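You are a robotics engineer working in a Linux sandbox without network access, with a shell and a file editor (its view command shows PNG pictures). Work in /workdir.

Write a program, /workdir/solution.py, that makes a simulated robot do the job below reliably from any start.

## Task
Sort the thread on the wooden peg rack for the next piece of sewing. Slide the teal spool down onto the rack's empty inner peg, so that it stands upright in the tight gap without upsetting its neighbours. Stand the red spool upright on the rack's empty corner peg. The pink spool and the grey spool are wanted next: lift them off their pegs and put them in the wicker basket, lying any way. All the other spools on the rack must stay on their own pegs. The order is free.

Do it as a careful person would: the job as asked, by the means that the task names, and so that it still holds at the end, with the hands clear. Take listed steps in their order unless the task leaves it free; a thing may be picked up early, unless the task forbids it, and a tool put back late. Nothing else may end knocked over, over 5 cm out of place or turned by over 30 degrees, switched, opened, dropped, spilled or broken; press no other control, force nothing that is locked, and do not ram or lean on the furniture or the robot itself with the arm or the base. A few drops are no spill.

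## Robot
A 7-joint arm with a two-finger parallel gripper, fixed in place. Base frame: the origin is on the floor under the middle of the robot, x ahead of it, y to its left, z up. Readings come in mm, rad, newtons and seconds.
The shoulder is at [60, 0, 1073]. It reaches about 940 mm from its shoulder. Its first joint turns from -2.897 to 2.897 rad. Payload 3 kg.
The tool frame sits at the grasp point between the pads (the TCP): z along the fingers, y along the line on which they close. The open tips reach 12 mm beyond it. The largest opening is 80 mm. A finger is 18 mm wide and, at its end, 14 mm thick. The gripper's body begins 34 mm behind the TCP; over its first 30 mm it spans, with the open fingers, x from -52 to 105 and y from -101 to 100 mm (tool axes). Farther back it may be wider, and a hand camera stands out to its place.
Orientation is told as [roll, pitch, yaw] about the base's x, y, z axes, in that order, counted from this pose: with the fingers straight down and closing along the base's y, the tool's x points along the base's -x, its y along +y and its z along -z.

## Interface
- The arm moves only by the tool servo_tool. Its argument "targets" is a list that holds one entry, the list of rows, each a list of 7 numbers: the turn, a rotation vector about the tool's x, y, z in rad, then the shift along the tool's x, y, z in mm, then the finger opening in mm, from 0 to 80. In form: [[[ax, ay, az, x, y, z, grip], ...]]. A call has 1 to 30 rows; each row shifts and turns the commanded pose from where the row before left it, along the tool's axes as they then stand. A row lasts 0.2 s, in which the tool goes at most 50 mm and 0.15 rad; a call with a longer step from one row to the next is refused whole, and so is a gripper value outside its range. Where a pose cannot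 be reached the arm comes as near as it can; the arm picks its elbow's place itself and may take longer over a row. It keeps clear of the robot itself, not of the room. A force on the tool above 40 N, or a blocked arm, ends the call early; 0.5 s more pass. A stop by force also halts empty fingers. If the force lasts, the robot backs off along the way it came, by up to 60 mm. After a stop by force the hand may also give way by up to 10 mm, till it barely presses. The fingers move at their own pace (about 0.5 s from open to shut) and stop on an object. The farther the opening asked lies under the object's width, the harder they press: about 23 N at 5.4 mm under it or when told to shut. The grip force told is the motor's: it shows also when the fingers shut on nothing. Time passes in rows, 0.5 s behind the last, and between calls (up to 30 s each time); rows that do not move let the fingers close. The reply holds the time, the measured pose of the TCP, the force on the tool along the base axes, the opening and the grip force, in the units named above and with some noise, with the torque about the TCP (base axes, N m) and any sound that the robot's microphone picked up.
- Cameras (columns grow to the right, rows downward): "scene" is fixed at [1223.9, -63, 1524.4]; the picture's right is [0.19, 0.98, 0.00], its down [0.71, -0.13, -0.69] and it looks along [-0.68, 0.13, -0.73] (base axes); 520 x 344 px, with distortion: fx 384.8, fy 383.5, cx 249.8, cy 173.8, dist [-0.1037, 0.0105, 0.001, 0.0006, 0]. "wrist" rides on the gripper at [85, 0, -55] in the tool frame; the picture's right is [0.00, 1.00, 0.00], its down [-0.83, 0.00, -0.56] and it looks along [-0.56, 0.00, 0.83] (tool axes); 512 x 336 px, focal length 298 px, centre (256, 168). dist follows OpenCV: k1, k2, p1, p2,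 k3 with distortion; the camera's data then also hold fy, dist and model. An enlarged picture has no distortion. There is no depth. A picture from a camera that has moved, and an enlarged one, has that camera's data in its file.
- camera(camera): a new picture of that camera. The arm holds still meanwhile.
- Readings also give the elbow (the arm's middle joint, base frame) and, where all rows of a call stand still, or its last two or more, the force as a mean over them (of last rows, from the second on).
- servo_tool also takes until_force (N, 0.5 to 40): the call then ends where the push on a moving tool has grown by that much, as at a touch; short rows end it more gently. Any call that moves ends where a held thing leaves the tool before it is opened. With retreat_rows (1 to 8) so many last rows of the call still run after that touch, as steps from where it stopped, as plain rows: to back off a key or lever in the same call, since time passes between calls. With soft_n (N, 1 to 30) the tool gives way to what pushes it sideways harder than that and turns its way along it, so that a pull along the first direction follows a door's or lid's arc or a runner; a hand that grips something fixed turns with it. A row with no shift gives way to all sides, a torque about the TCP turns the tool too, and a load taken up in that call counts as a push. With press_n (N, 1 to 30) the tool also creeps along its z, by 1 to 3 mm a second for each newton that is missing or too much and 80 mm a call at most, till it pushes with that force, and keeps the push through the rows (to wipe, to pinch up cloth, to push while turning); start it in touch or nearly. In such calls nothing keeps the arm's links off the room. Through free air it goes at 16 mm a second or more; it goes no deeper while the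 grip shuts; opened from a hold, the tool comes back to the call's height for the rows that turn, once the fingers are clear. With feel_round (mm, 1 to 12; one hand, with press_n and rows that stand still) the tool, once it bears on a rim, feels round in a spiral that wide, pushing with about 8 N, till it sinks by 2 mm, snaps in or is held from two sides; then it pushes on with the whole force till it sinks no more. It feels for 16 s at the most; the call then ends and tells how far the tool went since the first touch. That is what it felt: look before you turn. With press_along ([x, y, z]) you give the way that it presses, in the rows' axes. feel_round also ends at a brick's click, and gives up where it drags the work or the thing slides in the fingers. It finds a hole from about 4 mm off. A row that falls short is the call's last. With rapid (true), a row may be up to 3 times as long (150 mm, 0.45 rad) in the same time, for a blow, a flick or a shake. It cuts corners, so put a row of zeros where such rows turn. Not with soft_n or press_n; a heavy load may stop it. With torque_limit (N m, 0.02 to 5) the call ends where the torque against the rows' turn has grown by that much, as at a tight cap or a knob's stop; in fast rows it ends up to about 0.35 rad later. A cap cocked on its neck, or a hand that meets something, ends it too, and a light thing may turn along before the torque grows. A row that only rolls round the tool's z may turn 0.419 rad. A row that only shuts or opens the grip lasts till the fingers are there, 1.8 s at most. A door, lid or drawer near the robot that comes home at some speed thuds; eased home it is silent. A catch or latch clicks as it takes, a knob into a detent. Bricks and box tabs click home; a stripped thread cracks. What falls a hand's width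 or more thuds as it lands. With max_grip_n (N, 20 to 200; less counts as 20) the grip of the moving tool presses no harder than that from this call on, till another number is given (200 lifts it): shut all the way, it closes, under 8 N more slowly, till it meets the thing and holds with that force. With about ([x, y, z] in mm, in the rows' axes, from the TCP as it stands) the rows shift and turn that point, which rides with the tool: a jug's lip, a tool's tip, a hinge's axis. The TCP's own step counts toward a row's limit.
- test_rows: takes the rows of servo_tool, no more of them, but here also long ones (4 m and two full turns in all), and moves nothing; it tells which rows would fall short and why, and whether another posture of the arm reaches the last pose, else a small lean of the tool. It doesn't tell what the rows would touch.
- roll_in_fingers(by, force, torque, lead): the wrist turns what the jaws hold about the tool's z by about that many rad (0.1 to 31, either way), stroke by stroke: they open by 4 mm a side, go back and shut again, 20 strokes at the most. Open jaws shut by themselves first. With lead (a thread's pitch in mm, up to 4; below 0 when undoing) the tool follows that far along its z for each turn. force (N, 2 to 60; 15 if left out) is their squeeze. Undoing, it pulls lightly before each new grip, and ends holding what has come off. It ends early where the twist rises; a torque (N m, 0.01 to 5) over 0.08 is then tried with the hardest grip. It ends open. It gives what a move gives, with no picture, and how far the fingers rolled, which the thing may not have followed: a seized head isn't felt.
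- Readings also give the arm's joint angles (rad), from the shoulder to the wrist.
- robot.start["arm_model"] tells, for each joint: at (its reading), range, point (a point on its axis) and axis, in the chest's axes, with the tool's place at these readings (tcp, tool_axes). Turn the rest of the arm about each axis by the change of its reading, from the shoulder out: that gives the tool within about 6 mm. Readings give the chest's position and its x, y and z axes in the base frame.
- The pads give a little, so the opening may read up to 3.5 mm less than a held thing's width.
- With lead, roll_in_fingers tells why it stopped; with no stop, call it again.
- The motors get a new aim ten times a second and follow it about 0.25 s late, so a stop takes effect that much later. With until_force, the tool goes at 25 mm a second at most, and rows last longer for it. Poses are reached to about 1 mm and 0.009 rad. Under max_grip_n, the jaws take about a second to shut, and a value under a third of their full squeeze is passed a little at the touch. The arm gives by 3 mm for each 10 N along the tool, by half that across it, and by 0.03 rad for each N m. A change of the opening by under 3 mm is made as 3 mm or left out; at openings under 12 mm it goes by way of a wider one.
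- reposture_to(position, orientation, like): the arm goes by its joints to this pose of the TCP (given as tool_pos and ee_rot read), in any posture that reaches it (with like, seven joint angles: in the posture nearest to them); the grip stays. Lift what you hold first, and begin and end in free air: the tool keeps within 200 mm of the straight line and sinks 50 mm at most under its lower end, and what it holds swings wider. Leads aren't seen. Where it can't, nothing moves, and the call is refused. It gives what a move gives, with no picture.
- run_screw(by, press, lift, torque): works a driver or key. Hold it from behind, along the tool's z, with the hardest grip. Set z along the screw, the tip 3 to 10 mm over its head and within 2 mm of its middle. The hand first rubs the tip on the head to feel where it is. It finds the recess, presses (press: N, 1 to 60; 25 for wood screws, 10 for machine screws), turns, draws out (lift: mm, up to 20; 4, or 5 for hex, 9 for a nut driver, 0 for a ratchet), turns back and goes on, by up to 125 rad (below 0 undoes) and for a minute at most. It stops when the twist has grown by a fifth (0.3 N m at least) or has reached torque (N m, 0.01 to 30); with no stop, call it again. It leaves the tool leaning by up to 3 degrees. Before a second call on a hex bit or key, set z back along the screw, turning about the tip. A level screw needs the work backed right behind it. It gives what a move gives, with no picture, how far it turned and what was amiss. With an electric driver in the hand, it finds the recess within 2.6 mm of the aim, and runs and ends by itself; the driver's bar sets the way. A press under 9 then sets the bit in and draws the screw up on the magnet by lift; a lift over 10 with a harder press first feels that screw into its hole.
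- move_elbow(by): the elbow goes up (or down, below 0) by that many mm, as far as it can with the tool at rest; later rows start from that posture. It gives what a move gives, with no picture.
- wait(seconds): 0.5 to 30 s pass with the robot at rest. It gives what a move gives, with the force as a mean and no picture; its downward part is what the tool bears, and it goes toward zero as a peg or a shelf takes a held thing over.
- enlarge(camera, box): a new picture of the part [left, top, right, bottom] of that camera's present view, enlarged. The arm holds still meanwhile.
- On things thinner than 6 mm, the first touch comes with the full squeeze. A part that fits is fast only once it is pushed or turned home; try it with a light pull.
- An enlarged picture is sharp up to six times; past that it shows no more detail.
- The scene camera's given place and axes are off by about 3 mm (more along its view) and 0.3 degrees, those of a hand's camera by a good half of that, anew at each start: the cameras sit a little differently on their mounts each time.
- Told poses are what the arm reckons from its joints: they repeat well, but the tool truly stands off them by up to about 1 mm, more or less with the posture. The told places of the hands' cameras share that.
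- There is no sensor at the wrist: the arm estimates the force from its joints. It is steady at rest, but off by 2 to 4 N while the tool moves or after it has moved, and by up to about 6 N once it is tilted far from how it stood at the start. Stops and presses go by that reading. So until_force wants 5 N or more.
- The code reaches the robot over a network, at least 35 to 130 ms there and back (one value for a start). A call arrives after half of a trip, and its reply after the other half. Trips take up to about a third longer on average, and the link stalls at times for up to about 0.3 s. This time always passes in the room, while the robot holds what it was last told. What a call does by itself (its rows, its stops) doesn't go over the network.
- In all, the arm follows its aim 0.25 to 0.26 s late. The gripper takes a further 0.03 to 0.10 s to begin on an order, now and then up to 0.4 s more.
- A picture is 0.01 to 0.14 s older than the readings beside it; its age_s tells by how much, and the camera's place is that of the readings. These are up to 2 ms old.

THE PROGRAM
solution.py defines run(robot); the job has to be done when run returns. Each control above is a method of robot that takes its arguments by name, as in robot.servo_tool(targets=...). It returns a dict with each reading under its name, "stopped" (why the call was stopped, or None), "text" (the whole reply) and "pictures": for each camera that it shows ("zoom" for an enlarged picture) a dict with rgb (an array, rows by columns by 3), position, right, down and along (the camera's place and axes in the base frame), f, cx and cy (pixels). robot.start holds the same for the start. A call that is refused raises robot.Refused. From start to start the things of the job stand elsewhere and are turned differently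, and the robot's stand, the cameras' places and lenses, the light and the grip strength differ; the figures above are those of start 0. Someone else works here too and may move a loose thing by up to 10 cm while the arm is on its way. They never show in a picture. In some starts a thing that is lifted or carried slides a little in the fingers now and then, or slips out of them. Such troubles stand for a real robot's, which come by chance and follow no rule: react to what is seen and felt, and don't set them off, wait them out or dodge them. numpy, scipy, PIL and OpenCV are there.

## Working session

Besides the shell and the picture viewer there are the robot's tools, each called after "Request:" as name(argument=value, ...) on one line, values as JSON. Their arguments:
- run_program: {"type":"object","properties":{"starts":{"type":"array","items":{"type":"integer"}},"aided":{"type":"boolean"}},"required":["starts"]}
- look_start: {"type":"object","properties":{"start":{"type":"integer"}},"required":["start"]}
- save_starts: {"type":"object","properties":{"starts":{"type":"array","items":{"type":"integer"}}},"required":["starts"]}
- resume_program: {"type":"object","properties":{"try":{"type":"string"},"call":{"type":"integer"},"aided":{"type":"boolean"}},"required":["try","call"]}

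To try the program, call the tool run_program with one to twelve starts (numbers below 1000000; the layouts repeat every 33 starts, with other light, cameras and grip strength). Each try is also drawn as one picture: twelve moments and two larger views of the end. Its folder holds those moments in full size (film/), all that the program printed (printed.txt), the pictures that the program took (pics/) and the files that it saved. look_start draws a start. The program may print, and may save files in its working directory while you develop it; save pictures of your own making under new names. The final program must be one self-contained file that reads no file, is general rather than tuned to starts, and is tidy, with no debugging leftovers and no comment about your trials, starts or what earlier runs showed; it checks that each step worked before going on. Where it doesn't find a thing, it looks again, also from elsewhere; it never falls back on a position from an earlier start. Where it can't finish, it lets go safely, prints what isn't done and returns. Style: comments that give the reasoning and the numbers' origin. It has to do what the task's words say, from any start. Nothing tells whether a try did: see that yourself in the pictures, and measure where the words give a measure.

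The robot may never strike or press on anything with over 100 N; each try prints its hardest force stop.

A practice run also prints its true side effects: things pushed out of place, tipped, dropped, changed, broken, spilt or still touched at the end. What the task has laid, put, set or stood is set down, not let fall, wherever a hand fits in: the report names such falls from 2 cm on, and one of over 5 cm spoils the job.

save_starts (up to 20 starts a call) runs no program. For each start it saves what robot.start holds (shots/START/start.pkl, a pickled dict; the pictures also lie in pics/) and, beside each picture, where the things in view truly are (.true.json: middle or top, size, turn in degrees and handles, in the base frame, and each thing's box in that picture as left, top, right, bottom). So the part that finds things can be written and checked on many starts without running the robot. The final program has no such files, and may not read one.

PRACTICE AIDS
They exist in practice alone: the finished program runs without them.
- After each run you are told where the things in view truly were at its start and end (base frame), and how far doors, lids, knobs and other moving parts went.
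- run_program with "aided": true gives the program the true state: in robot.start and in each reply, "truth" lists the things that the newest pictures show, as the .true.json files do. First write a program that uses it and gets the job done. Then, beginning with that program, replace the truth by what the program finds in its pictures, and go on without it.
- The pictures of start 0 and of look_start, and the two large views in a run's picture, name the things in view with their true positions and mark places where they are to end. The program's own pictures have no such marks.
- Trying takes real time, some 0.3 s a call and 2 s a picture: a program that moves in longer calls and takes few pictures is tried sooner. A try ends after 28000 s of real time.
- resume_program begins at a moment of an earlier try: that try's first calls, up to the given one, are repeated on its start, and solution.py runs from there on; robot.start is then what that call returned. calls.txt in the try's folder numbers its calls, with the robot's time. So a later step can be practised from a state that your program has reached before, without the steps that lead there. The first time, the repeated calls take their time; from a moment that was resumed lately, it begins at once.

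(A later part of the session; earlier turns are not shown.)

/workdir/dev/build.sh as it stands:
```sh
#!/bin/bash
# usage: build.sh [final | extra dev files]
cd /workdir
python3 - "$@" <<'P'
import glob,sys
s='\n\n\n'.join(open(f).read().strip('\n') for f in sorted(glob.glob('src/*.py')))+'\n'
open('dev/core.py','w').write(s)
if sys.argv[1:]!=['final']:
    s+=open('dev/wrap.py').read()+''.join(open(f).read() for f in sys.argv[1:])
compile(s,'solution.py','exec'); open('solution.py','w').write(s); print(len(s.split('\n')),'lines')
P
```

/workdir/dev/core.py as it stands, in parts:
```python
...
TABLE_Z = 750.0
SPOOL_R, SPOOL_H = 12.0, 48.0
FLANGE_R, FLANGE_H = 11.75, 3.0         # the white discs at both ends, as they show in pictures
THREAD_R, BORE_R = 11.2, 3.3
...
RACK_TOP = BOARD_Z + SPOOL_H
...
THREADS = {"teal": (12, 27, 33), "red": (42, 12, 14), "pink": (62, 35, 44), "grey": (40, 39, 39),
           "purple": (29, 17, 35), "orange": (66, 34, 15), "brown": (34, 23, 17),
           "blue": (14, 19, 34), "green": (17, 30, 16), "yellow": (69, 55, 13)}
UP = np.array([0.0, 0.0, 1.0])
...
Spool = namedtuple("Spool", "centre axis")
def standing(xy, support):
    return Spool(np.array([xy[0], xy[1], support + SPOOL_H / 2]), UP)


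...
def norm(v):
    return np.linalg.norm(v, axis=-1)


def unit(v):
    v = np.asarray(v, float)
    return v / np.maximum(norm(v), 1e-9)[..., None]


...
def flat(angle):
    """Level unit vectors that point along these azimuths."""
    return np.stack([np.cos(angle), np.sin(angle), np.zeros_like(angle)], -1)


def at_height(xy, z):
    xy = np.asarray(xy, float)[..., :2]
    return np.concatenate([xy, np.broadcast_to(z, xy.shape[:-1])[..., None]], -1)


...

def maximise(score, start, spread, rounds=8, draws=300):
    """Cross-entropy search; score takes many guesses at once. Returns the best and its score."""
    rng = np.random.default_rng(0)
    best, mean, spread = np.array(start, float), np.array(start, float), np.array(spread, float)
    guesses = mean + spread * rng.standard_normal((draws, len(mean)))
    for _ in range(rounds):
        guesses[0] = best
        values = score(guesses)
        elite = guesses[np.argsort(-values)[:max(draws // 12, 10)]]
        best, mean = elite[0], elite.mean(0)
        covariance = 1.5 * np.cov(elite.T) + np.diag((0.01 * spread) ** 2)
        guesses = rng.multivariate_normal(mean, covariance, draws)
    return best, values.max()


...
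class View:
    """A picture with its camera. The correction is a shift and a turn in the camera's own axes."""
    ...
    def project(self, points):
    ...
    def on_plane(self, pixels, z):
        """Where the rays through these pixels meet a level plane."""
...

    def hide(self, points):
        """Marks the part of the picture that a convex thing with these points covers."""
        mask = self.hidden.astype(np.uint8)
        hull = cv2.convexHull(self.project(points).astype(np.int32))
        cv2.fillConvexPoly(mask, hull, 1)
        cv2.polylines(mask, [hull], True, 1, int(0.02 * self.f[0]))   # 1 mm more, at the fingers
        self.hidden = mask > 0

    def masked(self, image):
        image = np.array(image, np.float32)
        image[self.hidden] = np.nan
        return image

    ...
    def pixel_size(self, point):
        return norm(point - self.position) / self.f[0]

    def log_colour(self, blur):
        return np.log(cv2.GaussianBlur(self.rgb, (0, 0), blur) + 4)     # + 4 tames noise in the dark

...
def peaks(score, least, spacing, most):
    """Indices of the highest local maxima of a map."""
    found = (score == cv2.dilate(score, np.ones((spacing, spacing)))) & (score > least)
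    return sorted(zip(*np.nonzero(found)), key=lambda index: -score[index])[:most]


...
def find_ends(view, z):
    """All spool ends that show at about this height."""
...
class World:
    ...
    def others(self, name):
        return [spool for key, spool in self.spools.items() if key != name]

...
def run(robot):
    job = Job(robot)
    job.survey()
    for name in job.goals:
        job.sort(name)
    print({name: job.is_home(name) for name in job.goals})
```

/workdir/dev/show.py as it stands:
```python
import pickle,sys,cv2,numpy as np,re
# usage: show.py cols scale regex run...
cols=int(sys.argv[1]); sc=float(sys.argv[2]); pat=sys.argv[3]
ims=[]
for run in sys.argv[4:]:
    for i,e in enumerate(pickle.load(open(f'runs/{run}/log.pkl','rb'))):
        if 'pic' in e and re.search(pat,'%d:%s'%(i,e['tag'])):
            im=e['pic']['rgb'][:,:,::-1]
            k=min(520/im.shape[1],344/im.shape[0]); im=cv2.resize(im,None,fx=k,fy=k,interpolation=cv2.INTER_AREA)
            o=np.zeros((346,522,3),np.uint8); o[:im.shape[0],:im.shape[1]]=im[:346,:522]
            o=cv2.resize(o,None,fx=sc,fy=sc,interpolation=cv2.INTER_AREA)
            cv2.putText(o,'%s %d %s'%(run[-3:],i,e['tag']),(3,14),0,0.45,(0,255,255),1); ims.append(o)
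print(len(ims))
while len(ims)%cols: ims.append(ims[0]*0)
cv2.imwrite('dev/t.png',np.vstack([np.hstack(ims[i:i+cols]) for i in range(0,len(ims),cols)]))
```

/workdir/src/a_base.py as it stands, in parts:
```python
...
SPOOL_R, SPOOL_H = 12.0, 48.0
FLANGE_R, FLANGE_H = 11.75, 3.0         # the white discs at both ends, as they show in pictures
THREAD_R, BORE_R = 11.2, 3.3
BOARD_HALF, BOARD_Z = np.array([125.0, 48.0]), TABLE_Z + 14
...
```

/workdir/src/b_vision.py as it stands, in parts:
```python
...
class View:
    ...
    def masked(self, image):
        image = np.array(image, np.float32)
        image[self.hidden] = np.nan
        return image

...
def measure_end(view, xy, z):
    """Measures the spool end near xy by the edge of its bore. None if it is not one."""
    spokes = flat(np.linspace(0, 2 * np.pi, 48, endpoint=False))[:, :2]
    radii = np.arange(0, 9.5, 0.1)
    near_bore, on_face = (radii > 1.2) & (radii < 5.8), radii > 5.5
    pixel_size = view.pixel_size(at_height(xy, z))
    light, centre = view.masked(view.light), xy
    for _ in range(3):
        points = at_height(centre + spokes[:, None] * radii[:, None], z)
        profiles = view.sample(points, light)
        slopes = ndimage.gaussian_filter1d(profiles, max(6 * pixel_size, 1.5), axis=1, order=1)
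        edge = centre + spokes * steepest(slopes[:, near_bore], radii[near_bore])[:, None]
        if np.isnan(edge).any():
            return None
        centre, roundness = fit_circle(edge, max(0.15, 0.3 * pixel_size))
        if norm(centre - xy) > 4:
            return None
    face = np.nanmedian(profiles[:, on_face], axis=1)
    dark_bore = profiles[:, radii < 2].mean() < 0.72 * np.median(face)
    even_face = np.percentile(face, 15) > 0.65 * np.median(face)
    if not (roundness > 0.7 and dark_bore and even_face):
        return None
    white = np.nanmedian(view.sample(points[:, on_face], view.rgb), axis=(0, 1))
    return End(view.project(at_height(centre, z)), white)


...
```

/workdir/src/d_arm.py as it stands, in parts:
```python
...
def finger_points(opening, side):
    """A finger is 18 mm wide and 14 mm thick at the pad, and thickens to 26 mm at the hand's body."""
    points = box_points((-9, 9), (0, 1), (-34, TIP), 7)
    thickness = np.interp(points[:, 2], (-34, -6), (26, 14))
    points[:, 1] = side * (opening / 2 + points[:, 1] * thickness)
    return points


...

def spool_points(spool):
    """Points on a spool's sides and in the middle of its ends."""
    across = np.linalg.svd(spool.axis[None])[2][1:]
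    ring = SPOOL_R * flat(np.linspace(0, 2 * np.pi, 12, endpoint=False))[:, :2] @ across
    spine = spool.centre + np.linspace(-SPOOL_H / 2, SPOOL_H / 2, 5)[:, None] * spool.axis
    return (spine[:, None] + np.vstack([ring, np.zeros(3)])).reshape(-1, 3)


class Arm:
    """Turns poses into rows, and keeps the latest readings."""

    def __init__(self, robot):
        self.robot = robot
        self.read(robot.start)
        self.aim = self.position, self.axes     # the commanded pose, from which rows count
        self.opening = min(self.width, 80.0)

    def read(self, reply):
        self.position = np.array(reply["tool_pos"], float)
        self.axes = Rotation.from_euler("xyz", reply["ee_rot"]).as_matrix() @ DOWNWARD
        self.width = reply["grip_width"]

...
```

View /workdir/dev/t.png

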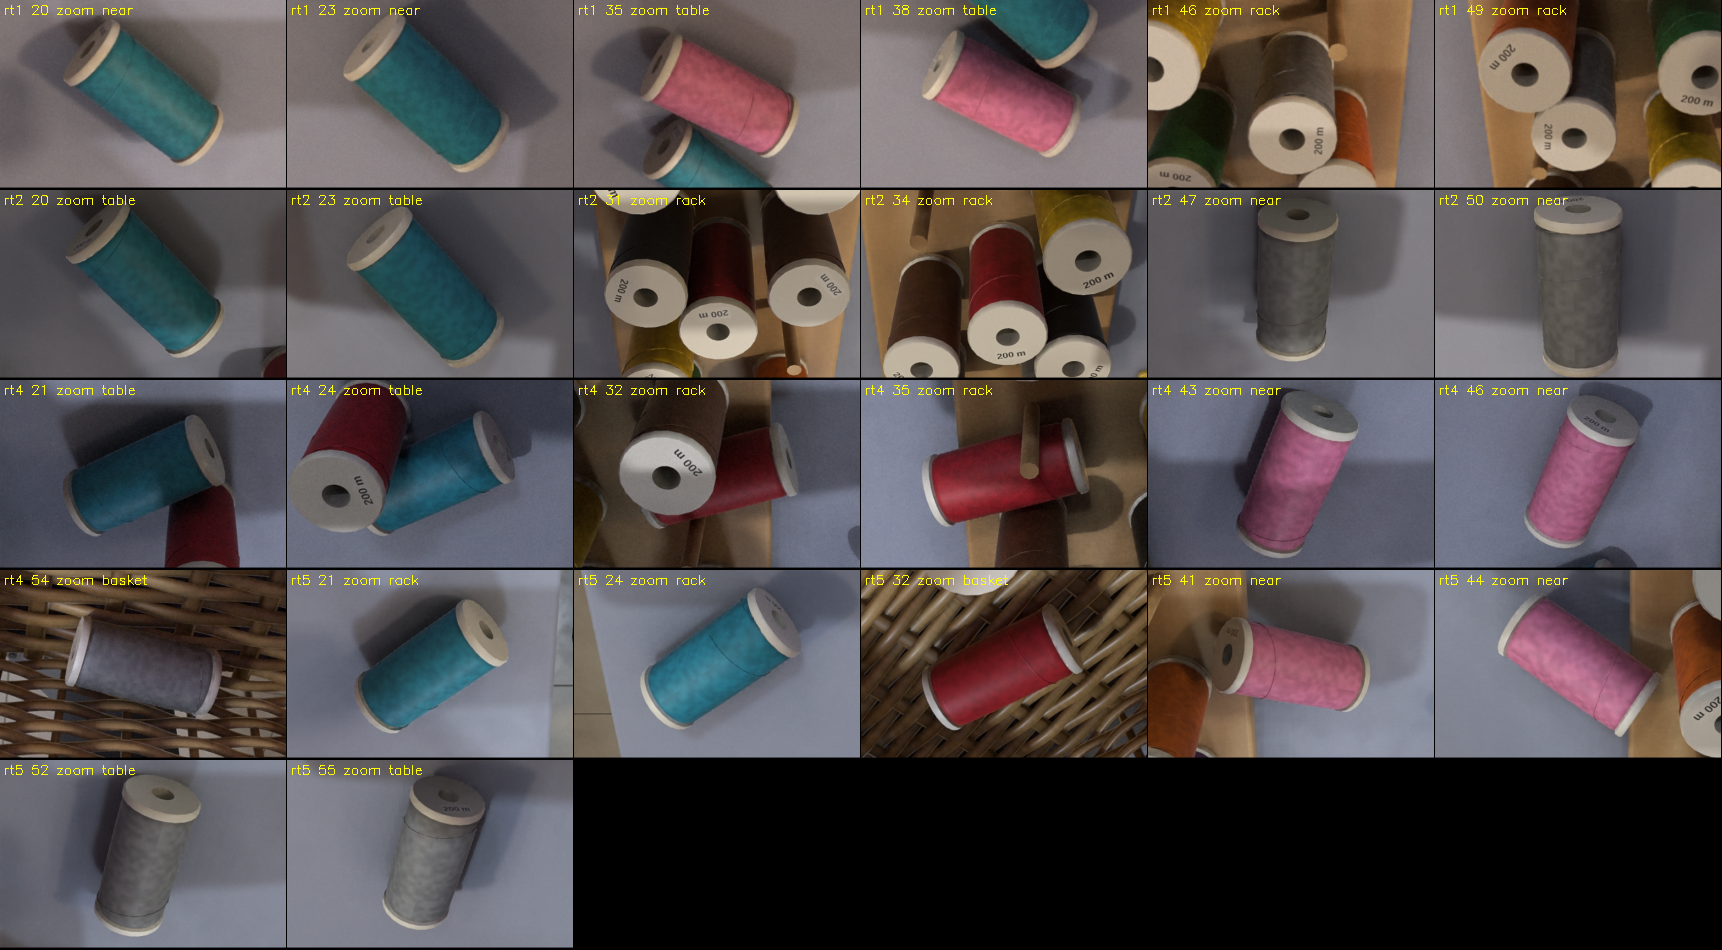

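```bash
cd /workdir && cat > src/c_fit.py <<'E'
# ------------------------------------------------------------------------------------------------
# A spool in any pose, held or fallen: fitted by its outline
# ------------------------------------------------------------------------------------------------
def likeness(view, name, white):
    """Near 1 where the picture has this thread's colour. Shade and gloss may change it somewhat."""
    gap = view.log_colour(0.8) - np.log(white * THREADS[name] / 100 + 4)
    brightness = gap.mean(2)
    leeway = 0.14 + 0.3 * np.std(np.log(THREADS[name]))     # gloss pales a strong colour most
    hue = norm(gap - brightness[..., None]) / leeway
    return np.exp(-0.5 * (hue ** 4 + (brightness / 1.2) ** 4))


class Outline:
    """Scores spool poses in a picture, from 0 to 1, by the contrast `reach` mm across their edges."""

    def __init__(self, view, like, place, reach, others):
        blur = max(0.6 * reach / view.pixel_size(place), 0.7)
        colour = view.log_colour(blur)
        brightness = colour.mean(2, keepdims=True)
        # A change of hue tells of an edge better than one of brightness, which shadows make too.
        self.colour = brightness + 4 * (colour - brightness)
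        self.light = np.log(cv2.GaussianBlur(view.light, (0, 0), blur) + 4)
        self.like = cv2.GaussianBlur(like, (0, 0), blur)
        nearer = [spool_points(other) for other in others
                  if norm(other.centre - view.position) < norm(place - view.position)]
        hidden = view.hidden | view.covered(nearer)
        self.colour[hidden] = self.light[hidden] = self.like[hidden] = np.nan
        self.view, self.reach = view, reach

    def __call__(self, centres, axes):
        centres, axes = centres[:, None], axes[:, None]
        sight = self.view.position - centres
        side = unit(np.cross(axes, sight))
        front = np.cross(side, axes)
        near = np.sign(np.sum(sight * axes, -1))        # which end faces the camera

        def sample(image, along, angle, radius):
            spokes = front * np.cos(angle)[..., None] + side * np.sin(angle)[..., None]
            points = centres + axes * np.asarray(along)[..., None] + spokes * radius
            return self.view.sample(points, image)

        def edge(outer, inner):
            """Change across an edge less the change along it, so that a mere texture scores nothing."""
            outer, inner = sample(self.colour, *outer), sample(self.colour, *inner)
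            across, along = norm(outer - inner), norm(np.gradient(inner, axis=1))
            return np.tanh(2 * across) - 0.7 * np.tanh(2 * np.nan_to_num(along))

        def step_up(outer, inner):
            return np.tanh(3 * (sample(self.light, *outer) - sample(self.light, *inner)))

        def average(terms):
            """What is hidden counts half, so that a fit neither seeks nor shuns it much."""
            return np.nansum(terms, 1) / np.sum(np.where(np.isnan(terms), 0.5, 1), 1)

        reach, end, thread_end = self.reach, SPOOL_H / 2, SPOOL_H / 2 - FLANGE_H
        length, arc = np.linspace(-18, 18, 9), np.linspace(-1.1, 1.1, 7)
        ring = np.linspace(0, 2 * np.pi, 8, endpoint=False)
        tangent = np.arccos(THREAD_R / np.maximum(np.sum(sight * front, -1), THREAD_R))
        terms = [edge((length, angle, THREAD_R + reach), (length, angle, THREAD_R - reach))
                 for angle in (-tangent, tangent)]
        # The near flange overhangs the thread; at the far one the thread's own end shows.
        for sign, radius in ((near, FLANGE_R), (-near, THREAD_R)):
            terms.append(step_up((sign * (thread_end + reach), arc, radius),
                                 (sign * (thread_end - reach), arc, radius)))
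        back = np.pi + arc * 1.2
        terms.append(edge((near * (end + reach), back, FLANGE_R + reach), (near * end, back, FLANGE_R - reach)))
        terms.append(step_up((near * end, ring, BORE_R + reach), (near * end, ring, max(BORE_R - reach, 0))))
        thread = sample(self.like, np.repeat(length[::2], 3), np.tile(arc[1::2], 5), THREAD_R)
        return average(np.concatenate(terms, 1)) * (0.25 + 0.75 * average(thread))


# (reach, spread of the centre, spread of the axis), from a rough guess down to a close picture
ROUGH, CLOSE, FINE = (2.2, 6.0, 0.2), (1.2, 2.5, 0.07), (0.5, 0.8, 0.02)


def fit_spool(views, name, white, others, spool, stages, penalty=lambda centres, axes: 0):
    """Refines a spool's pose in stages. Returns it and the score of its outline."""
    likes = [likeness(view, name, white) for view in views]
    for reach, shift, tilt in stages:
        outlines = [Outline(view, like, spool.centre, reach, others) for view, like in zip(views, likes)]
        across = np.linalg.svd(spool.axis[None])[2][1:]

        def poses(x):
            return spool.centre + x[..., :3], unit(spool.axis + x[..., 3:] @ across)

        def score(x):
            strayed = np.maximum(norm(x[:, :3]) / shift - 4, 0)
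            return (np.mean([outline(*poses(x)) for outline in outlines], 0)
                    - penalty(*poses(x)) - 0.1 * strayed)

        best, quality = maximise(score, np.zeros(5), [shift] * 3 + [tilt] * 2, rounds=10)
        spool = Spool(*poses(best))
    return spool, quality


def spot_spools(view, name, white, others):
    """What may be the named spool in a picture, in any pose: (quality, spool), the best first."""
    def is_new(point, leeway):
        # A known spool lies on the same line of sight, whatever depth was guessed for it.
        ray = point + np.c_[np.arange(-leeway, leeway + 1, 4)] * unit(point - view.position)
        return all(norm(ray - other.centre).min() > SPOOL_R for other in others)

    like = likeness(view, name, white)
    guesses = [standing(view.on_plane(end.pixel, top), top - SPOOL_H)
               for end in find_ends(view, RACK_TOP - 7) for top in (TABLE_Z + SPOOL_H, RACK_TOP)]
    guesses = [guess for guess in guesses if is_new(guess.centre, 24)]
    # Blobs of the thread's colour that are darker than their surroundings' white, tried standing,
    # lying and leaning; on the table, on the board and on top of other spools.
    size = 6 / view.pixel_size(at_height(view.on_plane(view.c, TABLE_Z), TABLE_Z))
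    open_like = like * ~(view.hidden | view.covered(map(spool_points, others)))
    blobs = cv2.GaussianBlur(open_like, (0, 0), size) - 0.9 * cv2.GaussianBlur(open_like, (0, 0), 2.5 * size)
    azimuths = np.radians(np.arange(0, 360, 15))
    axes = np.vstack([UP, flat(azimuths[:12]), unit(flat(azimuths[::3]) + UP)])
    jitter = at_height(np.stack(np.meshgrid(*[np.arange(-9, 10, 3)] * 2), -1).reshape(-1, 2), 0)
    for row, column in peaks(blobs, 0.08, int(4 * size) + 1, 12):
        centres = np.vstack([at_height(view.on_plane((column, row), z), z) + jitter
                             for z in TABLE_Z + np.array([12, 26, 60])])
        centres, tried = np.repeat(centres, len(axes), 0), np.tile(axes, (len(centres), 1))
        scores = Outline(view, like, centres[0], ROUGH[0], others)(centres, tried)
        if scores.max() > 0.2:
            guesses.append(Spool(centres[scores.argmax()], tried[scores.argmax()]))
    fits = [fit_spool([view], name, white, others, guess, (ROUGH, CLOSE))[::-1] for guess in guesses]
    return sorted((fit for fit in fits if is_new(fit[1].centre, 24)), key=lambda fit: -fit[0])
E
python3 - <<'E'
s=open('/workdir/src/b_vision.py').read()
a=s.index('    def hide(self'); b=s.index('    def masked')
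s=s[:a]+'''    def covered(self, things):
        """The part of the picture that is covered by convex things, each given by points."""
        mask = np.zeros(self.light.shape, np.uint8)
        for points in things:
            if np.all((points - self.position) @ self.axes[:, 2] > 0):
                cv2.fillConvexPoly(mask, cv2.convexHull(self.project(points).astype(np.int32)), 1)
        return cv2.dilate(mask, np.ones((5, 5))) > 0

'''+s[b:]
open('/workdir/src/b_vision.py','w').write(s)
s=open('/workdir/src/d_arm.py').read()
a=s.index('def spool_points'); b=s.index('class Arm')
fn=s[a:b]; s=s[:a]+s[b:]
open('/workdir/src/d_arm.py','w').write(s)
s=open('/workdir/src/a_base.py').read()
s=s.replace('def maximise',fn+'def maximise')
open('/workdir/src/a_base.py','w').write(s)
E
dev/build.sh final
cat > dev/ds.py <<'E'
import pickle,sys,time,glob
exec(open('dev/core.py').read())
np.set_printoptions(precision=1,suppress=True,linewidth=200)
def things(t): return t['things'] if isinstance(t,dict) else (t or [])
def load(run): return pickle.load(open(f'runs/{run}/log.pkl','rb'))
def mkview(e):
    v=View(e['pic'],e['cor']); v.hidden=v.covered(e['p']+finger_points(e['grip'],s)@e['R'].T for s in(-1,1)); return v
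def draw(im,v,sp,col):
    ac=np.linalg.svd(sp.axis[None])[2][1:]; a=np.linspace(0,2*np.pi,24); ring=np.c_[np.cos(a),np.sin(a)]@ac*FLANGE_R
    for k in(-1,1): cv2.polylines(im,[(v.project(sp.centre+k*24*sp.axis+ring)*16).astype(np.int32)],True,col,1,cv2.LINE_AA,4)
def montage(ims,cols,sc):
    ims=[cv2.resize(i,(int(512*sc),int(336*sc)),interpolation=cv2.INTER_AREA) for i in ims]
    while len(ims)%cols: ims.append(ims[0]*0)
    cv2.imwrite('dev/t.png',np.vstack([np.hstack(ims[i:i+cols]) for i in range(0,len(ims),cols)])[:,:,::-1])
E
cat > dev/t7.py <<'E'
exec(open('dev/ds.py').read())
from multiprocessing import Pool
def one(run):
    out=[]; last=None
    for i,e in enumerate(load(run)):
        if 'c' not in e or e['tag'].startswith('zoom'): continue
        v=mkview(e); n=e['name']; others=[]
        for k,x in e['spools'].items():
            if k==n: continue
            sp=Spool(*x)
            others.append(sp)
        t=time.time(); f=spot_spools(v,n,e['white'],others); t=time.time()-t
        def off(sp):
            d=unit(e['c']-v.position); r=sp.centre-e['c']; return norm(r-d*(r@d)),r@d
        tr=[(q,sp) for q,sp in f if off(sp)[0]<6]; fa=[q for q,sp in f if off(sp)[0]>20]
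        if last!=n: out.append('\n%s %-4s %-6s'%(run[-1],n,e['tag'].split()[1])); last=n
        out.append(' %d%s %s/%s'%(i,e['tag'][0],'%.2f(%+d)'%(tr[0][0],off(tr[0][1])[1]) if tr else '   --   ','%.2f'%fa[0] if fa else '-'))
    return ''.join(out)+' %.1fs'%t
with Pool(2) as p: print(''.join(p.map(one,sys.argv[1:])))
E
export OMP_NUM_THREADS=1; time python3 dev/t7.py 011_start1 011_start2 011_start4 011_start5
```

```text
1460 lines

1 teal near   17f 0.57(+6)/0.10 18f 0.57(+7)/0.19 19c 0.70(+11)/- 21c 0.64(+1)/- 22c 0.69(+2)/- 24c 0.72(+3)/-
1 pink table  32f 0.40(-7)/0.13 33f 0.36(+8)/0.07 34c 0.66(+0)/- 36c 0.64(+0)/- 37c 0.55(+0)/- 39c 0.73(+0)/-
1 grey rack   43f 0.50(+9)/0.56 44f 0.41(+23)/0.50 45c 0.34(+12)/0.41 47c 0.60(+11)/0.36 48c 0.47(+4)/0.34 50c 0.36(+6)/0.53 1.3s
2 teal table  17f 0.64(+22)/0.27 18f 0.63(+5)/0.23 19c 0.69(+12)/0.17 21c 0.65(+0)/0.17 22c 0.71(+2)/0.17 24c 0.67(+0)/0.17
2 red  rack   28f 0.55(+14)/0.14 29f 0.42(+21)/0.29 30c 0.54(+7)/- 32c 0.43(+8)/- 33c 0.61(+11)/- 35c    --   /-
2 pink basket 39f 0.67(+2)/0.20 40f 0.67(+2)/0.17
2 grey near   44f 0.48(-6)/0.53 45f 0.55(-1)/0.35 46c 0.65(-6)/0.46 48c 0.49(-2)/0.35 49c 0.66(+0)/0.39 51c 0.59(-2)/0.44 1.0s
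4 teal table  18f 0.51(+5)/0.13 19f    --   /0.21 20c 0.63(+1)/- 22c 0.49(+0)/- 23c 0.44(+17)/- 25c 0.66(+0)/-
4 red  rack   29f 0.50(+7)/0.13 30f 0.48(-21)/0.12 31c 0.36(+0)/- 33c    --   /- 34c 0.43(+21)/- 36c 0.46(-7)/-
4 pink near   40f 0.65(+8)/0.12 41f 0.59(+1)/0.14 42c    --   /- 44c 0.64(-1)/- 45c 0.65(+0)/- 47c 0.60(+0)/-
4 grey basket 51f    --   /0.50 52f    --   /0.51 53c 0.59(+1)/0.54 1.6s
5 teal rack   18f 0.51(+12)/0.23 19f 0.56(+4)/0.21 20c 0.78(+0)/- 22c 0.67(+1)/- 23c 0.61(+17)/- 25c 0.67(+0)/-
5 red  basket 29f 0.68(+19)/0.14 30f 0.69(+14)/0.13 31c 0.66(+11)/- 33c 0.70(+1)/- 34c 0.65(+7)/-
5 pink near   38f 0.52(+9)/0.26 39f 0.54(+0)/0.36 40c 0.77(+0)/- 42c 0.64(+1)/- 43c 0.61(-3)/- 45c 0.61(-3)/-
5 grey table  49f    --   /0.53 50f 0.42(-24)/0.43 51c 0.49(-68)/0.55 53c 0.51(+0)/0.38 54c    --   /0.52 56c    --   /0.49 1.6s
real	0m41.880s
user	1m15.870s
sys	0m1.182s
```

```bash
cd /workdir && cat > dev/t8.py <<'E'
exec(open('dev/ds.py').read())
ims=[]
for a in sys.argv[1:]:
    run,idx=a.split(':'); L=load(run)
    for i in map(int,idx.split(',')):
        e=L[i]; v=mkview(e); n=e['name']; others=[Spool(*x) for k,x in e['spools'].items() if k!=n]
        f=spot_spools(v,n,e['white'],others); im=np.ascontiguousarray(e['pic']['rgb']).copy()
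        for q,sp in f[:4]:
            draw(im,v,sp,(0,255,0)); cv2.putText(im,'%.2f z%d'%(q,sp.centre[2]),tuple((v.project(sp.centre)+[12,0]).astype(int).tolist()),0,0.45,(255,255,0),1)
        cv2.putText(im,'%s %d'%(run,i),(3,14),0,.5,(255,255,0),1)
        ims.append(im)
montage(ims,3,1.0)
E
python3 dev/t8.py 011_start1:43,50 011_start2:44,35 011_start4:51,42,33 011_start5:49,51,54,56,53
```

```text
(no output)
```

View /workdir/dev/t.png

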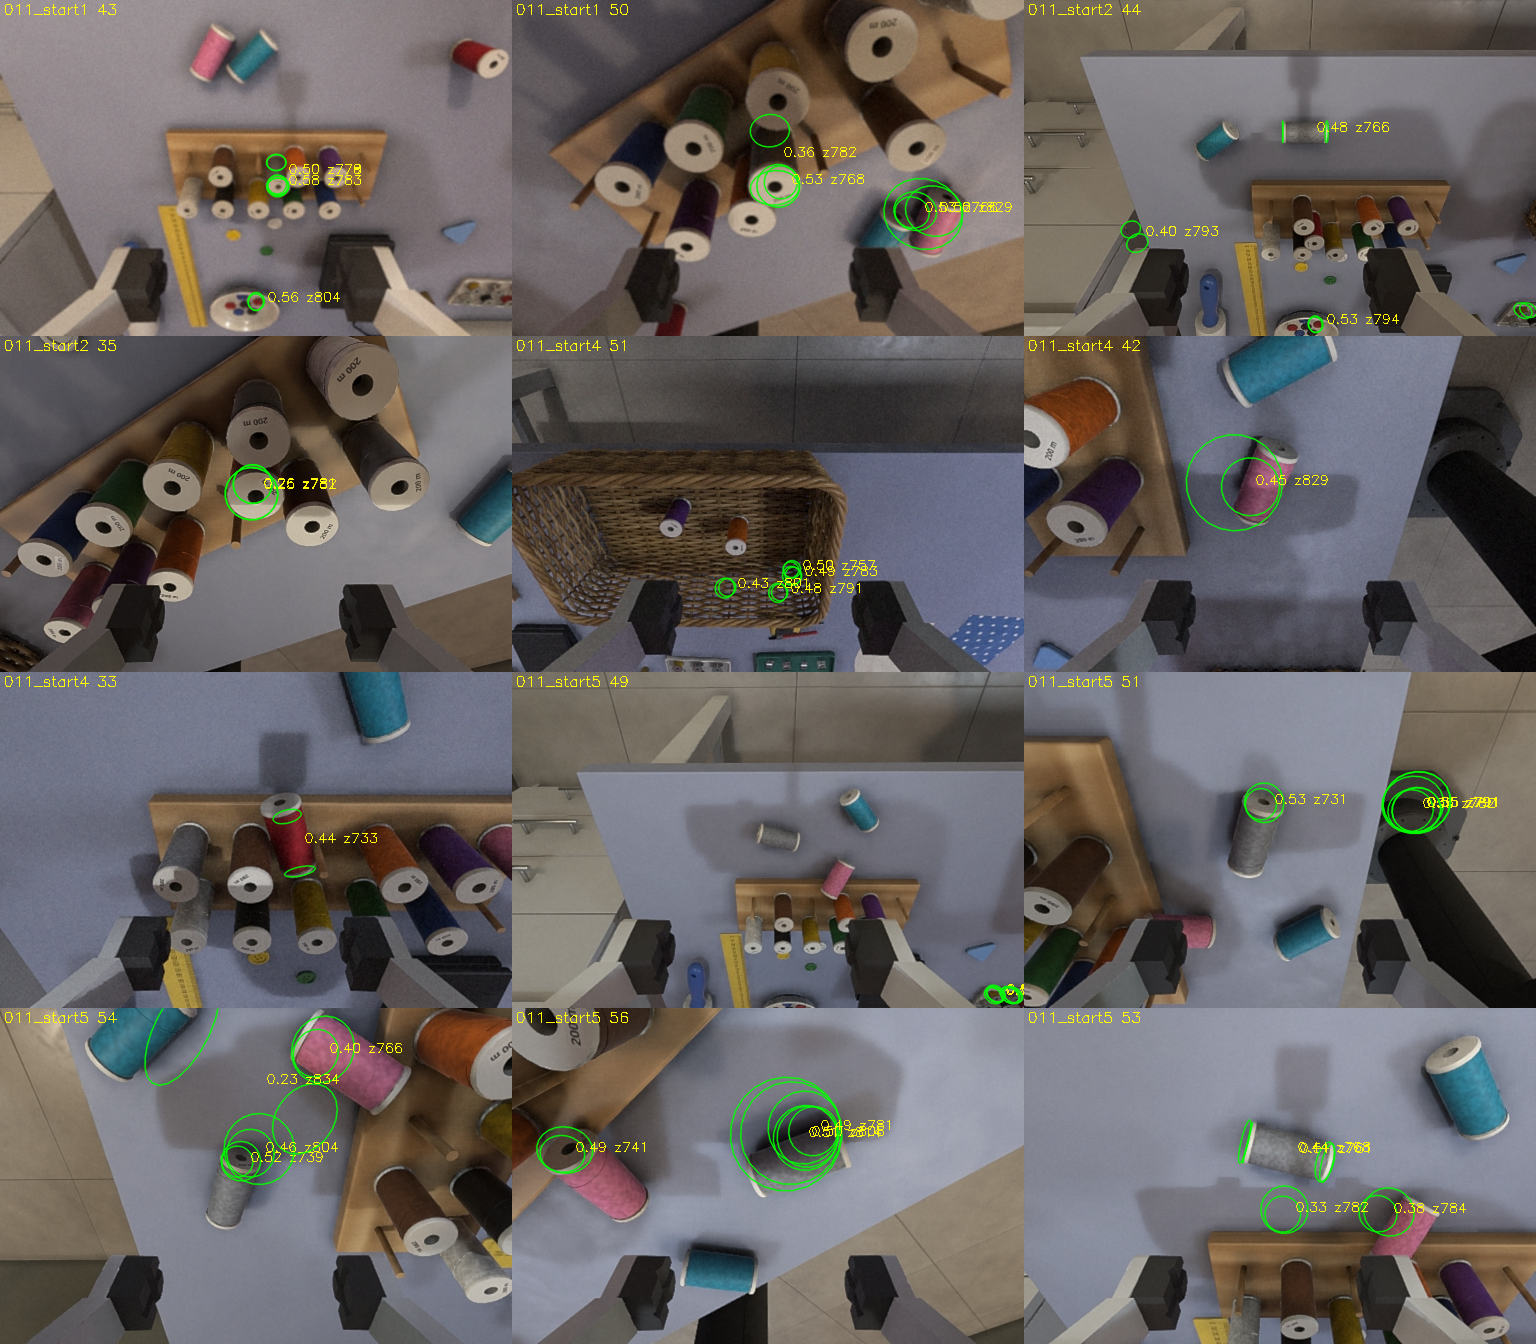

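```bash
cd /workdir && python3 - <<'E'
s=open('src/c_fit.py').read()
a=s.index('def likeness'); b=s.index('class Outline')
s=s[:a]+'''def unlikeness(view, name, white):
    """How far each pixel is from this thread's colour; shade and gloss account for up to about 1."""
    gap = view.log_colour(0.8) - np.log(white * THREADS[name] / 100 + 4)
    brightness = gap.mean(2)
    leeway = 0.14 + 0.3 * np.std(np.log(THREADS[name]))     # gloss pales a strong colour most
    return np.hypot(norm(gap - brightness[..., None]) / leeway, (brightness / 1.2) ** 2).astype(np.float32)


'''+s[b:]
s=s.replace("def __init__(self, view, like, place","def __init__(self, view, unlike, place")
s=s.replace("self.like = cv2.GaussianBlur(like, (0, 0), blur)","self.like = cv2.GaussianBlur(np.exp(-0.5 * unlike ** 4), (0, 0), blur)")
s=s.replace('''        return average(np.concatenate(terms, 1)) * (0.25 + 0.75 * average(thread))
''','''        # Seen end on, the sides shrink to nothing and any round blot would do.
        aside = np.minimum(np.sum(unit(sight) * front, -1)[:, 0] / 0.4, 1)
        return average(np.concatenate(terms, 1)) * (0.25 + 0.75 * average(thread)) * aside
''')
s=s.replace("likes = [likeness(view, name, white) for view in views]","maps = [unlikeness(view, name, white) for view in views]")
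s=s.replace("[Outline(view, like, spool.centre, reach, others) for view, like in zip(views, likes)]","[Outline(*pair, spool.centre, reach, others) for pair in zip(views, maps)]")
s=s.replace("    like = likeness(view, name, white)\n","    unlike = unlikeness(view, name, white)\n")
s=s.replace("open_like = like * ~(view.hidden | view.covered(map(spool_points, others)))","like = ~(view.hidden | view.covered(map(spool_points, others))) / (1 + (unlike / 0.6) ** 2)")
s=s.replace("open_like","like")
s=s.replace("Outline(view, like, centres[0]","Outline(view, unlike, centres[0]")
s=s.replace("peaks(blobs, 0.08, int(4 * size) + 1, 12)","peaks(blobs, 0.06, int(3 * size) + 1, 16)")
open('src/c_fit.py','w').write(s)
E
dev/build.sh final; export OMP_NUM_THREADS=1; time python3 dev/t7.py 011_start1 011_start2 011_start4 011_start5
```

```text
1461 lines

1 teal near   17f 0.58(+6)/0.10 18f 0.58(+8)/0.18 19c 0.71(+11)/- 21c 0.64(+1)/- 22c 0.70(+2)/- 24c 0.75(+3)/-
1 pink table  32f 0.47(-1)/0.08 33f 0.36(+13)/0.07 34c 0.62(+5)/- 36c 0.64(+0)/- 37c 0.55(+0)/- 39c 0.73(+0)/-
1 grey rack   43f 0.50(+9)/0.38 44f 0.41(+32)/0.44 45c 0.34(+12)/0.34 47c 0.60(+12)/0.21 48c 0.47(+5)/0.26 50c 0.35(+4)/0.34 1.3s
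2 teal table  17f 0.64(+23)/0.21 18f 0.63(+5)/0.19 19c 0.69(+12)/0.17 21c 0.66(+1)/0.17 22c 0.71(+2)/0.17 24c 0.66(+5)/0.17
2 red  rack   28f 0.30(+24)/0.11 29f 0.42(+21)/0.26 30c 0.53(+7)/- 32c 0.43(+9)/- 33c 0.61(+11)/- 35c 0.18(+1)/-
2 pink basket 39f 0.67(+3)/0.19 40f 0.67(+2)/0.13
2 grey near   44f 0.48(-5)/0.40 45f 0.47(-23)/0.34 46c 0.65(-6)/0.38 48c 0.48(-4)/0.26 49c 0.35(+27)/0.25 51c 0.59(-2)/0.27 1.3s
4 teal table  18f 0.51(+4)/0.09 19f    --   /0.19 20c 0.63(+0)/- 22c 0.49(+1)/- 23c    --   /- 25c 0.67(+0)/-
4 red  rack   29f 0.50(+7)/0.11 30f    --   /0.07 31c 0.35(+0)/- 33c 0.74(+4)/- 34c 0.44(+22)/- 36c 0.46(-7)/-
4 pink near   40f 0.65(+8)/0.10 41f 0.60(+1)/0.08 42c 0.67(+0)/- 44c 0.64(-2)/- 45c 0.67(+0)/- 47c 0.60(+0)/-
4 grey basket 51f    --   /0.37 52f    --   /0.38 53c 0.43(+12)/0.45 1.4s
5 teal rack   18f 0.57(-7)/0.23 19f 0.58(+6)/0.20 20c 0.79(+1)/- 22c 0.68(+1)/- 23c 0.62(+17)/- 25c 0.68(+3)/-
5 red  basket 29f 0.68(+21)/0.13 30f 0.69(+16)/0.13 31c 0.67(+11)/- 33c 0.70(+1)/- 34c 0.65(+7)/-
5 pink near   38f 0.52(+12)/0.13 39f 0.55(+0)/0.06 40c 0.77(+0)/- 42c 0.58(-9)/- 43c 0.61(-3)/- 45c 0.61(-2)/-
5 grey table  49f 0.38(-36)/0.41 50f 0.45(-4)/0.35 51c 0.36(-16)/0.39 53c 0.51(-1)/0.29 54c 0.61(-1)/0.17 56c    --   /0.31 1.2s
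real	0m41.245s
user	1m14.242s
sys	0m2.192s
```

```bash
cd /workdir && cat > dev/t9.py <<'E'
exec(open('dev/ds.py').read())
sets=[]
for run,n,idx in (('011_start1','teal',(20,23)),('011_start2','teal',(20,23)),('011_start4','pink',(43,46)),('011_start5','teal',(21,24)),('011_start5','grey',(52,55)),('011_start2','grey',(47,50))):
    L=load(run); V=[mkview(L[i]) for i in idx]; e=L[idx[0]]
    best=max((fit_spool(V,n,e['white'],[],Spool(e['c'],flat(a)),(ROUGH,CLOSE,FINE)) for a in np.radians([0,30,60,90,120,150])),key=lambda r:r[1])
    print(n,best[0].centre-e['c'],best[0].axis.round(3).tolist(),round(best[1],2)); sets.append((V,n,e['white'],best[0]))
def total():
    return np.mean([fit_spool(V,n,w,[],sp,((0.35,.4,.01),))[1] for V,n,w,sp in sets])
for k,vals in (('THREAD_R',(10.4,10.7,11,11.2,11.5)),('FLANGE_R',(11.3,11.6,11.8,12,12.3)),('FLANGE_H',(2,2.3,2.6,3,3.4)),('BORE_R',(3,3.25,3.5,3.75))):
    r=[]
    for x in vals: globals()[k]=x; r.append(total())
    globals()[k]=vals[int(np.argmax(r))]; print(k,dict(zip(vals,np.round(r,3).tolist())))
ims=[]
for V,n,w,sp in sets:
    sp=fit_spool(V,n,w,[],sp,(FINE,))[0]
    im=V[0].rgb.astype(np.uint8).copy(); draw(im,V[0],sp,(0,255,0)); ims.append(im)
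montage(ims,3,1)
E
export OMP_NUM_THREADS=1; python3 dev/t9.py
```

```text
teal [-0.9 -0.4  0.1] [1.0, 0.005, -0.002] 0.68
teal [ 0.2 -1.2  0.6] [0.994, -0.113, -0.007] 0.71
pink [-0.7  0.6  1.3] [-0.393, 0.919, -0.039] 0.6
teal [-0.8  1.4  0.3] [0.112, 0.994, 0.004] 0.67
grey [-0.2  0.5  0.3] [0.483, -0.875, 0.018] 0.47
grey [ 0.7 -1.3 -0.4] [0.71, -0.704, -0.005] 0.48
THREAD_R {10.4: 0.439, 10.7: 0.488, 11: 0.529, 11.2: 0.541, 11.5: 0.563}
FLANGE_R {11.3: 0.584, 11.6: 0.574, 11.8: 0.558, 12: 0.532, 12.3: 0.495}
FLANGE_H {2: 0.496, 2.3: 0.556, 2.6: 0.595, 3: 0.584, 3.4: 0.561}
BORE_R {3: 0.586, 3.25: 0.593, 3.5: 0.592, 3.75: 0.58}
```

View /workdir/dev/t.png

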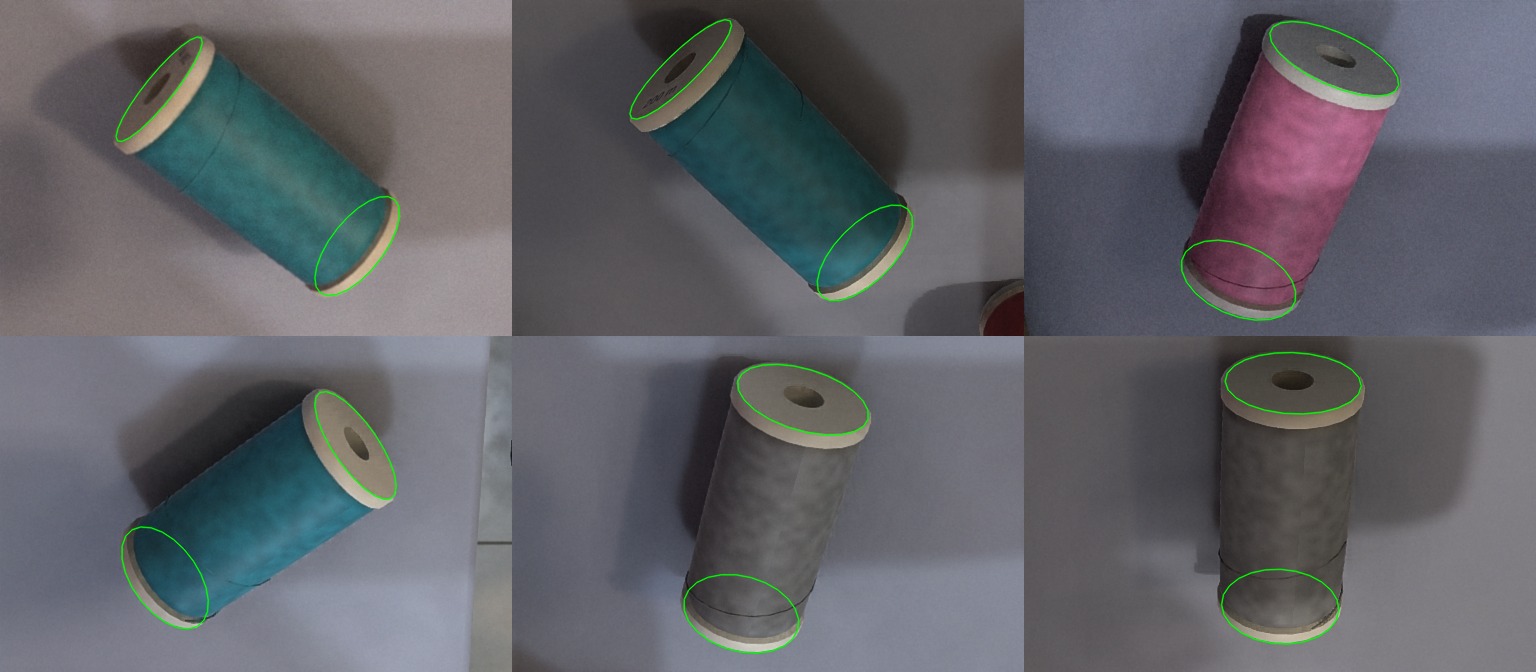

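```bash
cd /workdir && python3 - <<'E'
s=open('src/a_base.py').read()
s=s.replace("FLANGE_R, FLANGE_H = 11.75, 3.0         # the white discs at both ends, as they show in pictures\nTHREAD_R, BORE_R = 11.2, 3.3","FACE_R, FLANGE_H = 11.5, 2.7            # the white discs at both ends; their edges are bevelled\nTHREAD_R, BORE_R = 11.3, 3.3")
open('src/a_base.py','w').write(s)
s=open('src/b_vision.py').read()
s=s.replace("> 0.65 * np.median(face)","> 0.55 * np.median(face)     # a shadow may cross it")
open('src/b_vision.py','w').write(s)
s=open('src/c_fit.py').read()
s=s.replace('''        # The near flange overhangs the thread; at the far one the thread's own end shows.
        for sign, radius in ((near, FLANGE_R), (-near, THREAD_R)):
            terms.append(step_up((sign * (thread_end + reach), arc, radius),
                                 (sign * (thread_end - reach), arc, radius)))
''','''        for sign in (-near, near):
            terms.append(step_up((sign * (thread_end + reach), arc, SPOOL_R),
                                 (sign * (thread_end - reach), arc, SPOOL_R)))
''').replace('FLANGE_R','FACE_R')
s+='''

def print_on_end(view, spool, sign):
    """How dark the finest marks on one end are, as a share of its white. None if it does not show."""
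    face = spool.centre + sign * spool.axis * SPOOL_H / 2
    if unit(view.position - face) @ spool.axis * sign < 0.35:
        return None
    grid = np.stack(np.meshgrid(*[np.arange(-11, 11, 0.15)] * 2), -1)
    plan = view.sample(face + grid @ np.linalg.svd(spool.axis[None])[2][1:], view.masked(view.light))
    ring = (norm(grid) > 5.5) & (norm(grid) < 9.5)
    if np.isnan(plan[ring]).any():
        return None
    # Closing fills in strokes of print, but leaves the edges of shadows as they are.
    plan = cv2.GaussianBlur(np.nan_to_num(plan), (0, 0), 1.0)
    filled = cv2.morphologyEx(plan, cv2.MORPH_CLOSE, np.ones((11, 11)))
    return np.percentile(1 - plan[ring] / np.maximum(filled[ring], 1), 97)
'''
open('src/c_fit.py','w').write(s)
E
sed -i 's/FLANGE_R/FACE_R/' dev/ds.py; dev/build.sh final
cat > dev/t10.py <<'E'
exec(open('dev/ds.py').read())
for run in sys.argv[1:]:
    L=load(run)
    for n in('teal','red','pink','grey'):
        Z=[e for e in L if e['name']==n and e['tag'].startswith('zoom')]; C=[e for e in L if e['name']==n and e['tag'].startswith('close')]
        if not Z: continue
        e=Z[0]; V=[mkview(x) for x in C]; others=[Spool(*x) for k,x in e['spools'].items() if k!=n]
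        best=max((fit_spool(V,n,e['white'],others,Spool(e['c'],a),(ROUGH,CLOSE)) for a in [UP,*flat(np.radians([0,45,90,135]))]),key=lambda r:r[1])
        r=[]
        for z in Z:
            v=mkview(z); sp,q=fit_spool([v],n,e['white'],others,best[0],((.8,1,.02),FINE)); r+=[(s,round(float(x),3)) for s in(-1,1) for x in [print_on_end(v,sp,s)] if x is not None]
        print(run[-1],n,(best[0].centre-e['c']),best[0].axis.round(2).tolist(),'q%.2f'%best[1],r)
E
export OMP_NUM_THREADS=1; python3 dev/t10.py 011_start1 011_start2 011_start4 011_start5;  python3 dev/show.py 4 0.7 'neutral z' 011_start1 011_start2 011_start4 011_start5
```

```text
1476 lines
1 teal [-0.9 -0.6 -0.2] [1.0, 0.0, 0.01] q0.67 []
1 pink [-0.7 -0.3  0.1] [0.97, 0.24, -0.01] q0.62 []
1 grey [-0.9  0.2  0.8] [-0.02, -0.03, 1.0] q0.44 [(1, 0.261), (1, 0.243)]
2 teal [ 0.  -1.3  0.1] [0.99, -0.1, -0.01] q0.68 []
2 red [ 2.1 -2.2 -0.8] [-0.06, 0.05, 1.0] q0.44 [(1, 0.325), (1, 0.385)]
2 grey [ 0.8 -1.1 -0.2] [-0.71, 0.71, 0.0] q0.57 [(-1, 0.028)]
4 teal [-0.7  0.3 -0. ] [0.29, 0.96, -0.01] q0.54 []
4 red [-0.1  0.1 -0.5] [0.47, 0.88, -0.02] q0.48 []
4 pink [-0.8  0.5 -0. ] [-0.39, 0.92, -0.0] q0.63 [(-1, 0.044), (1, 0.284)]
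4 grey [-2.4 -1.4 -2.6] [-0.61, 0.8, 0.0] q0.60 []
5 teal [-0.8  1.  -0.1] [0.11, 0.99, -0.03] q0.67 []
5 red [-1.4  0.7 -0. ] [-0.6, 0.8, -0.01] q0.67 []
5 pink [-0.6  0.7  0.2] [0.9, 0.26, 0.35] q0.64 [(1, 0.237)]
5 grey [-0.6  0.7  0.4] [-0.49, 0.87, 0.0] q0.57 [(-1, 0.022), (1, 0.287)]
8
```

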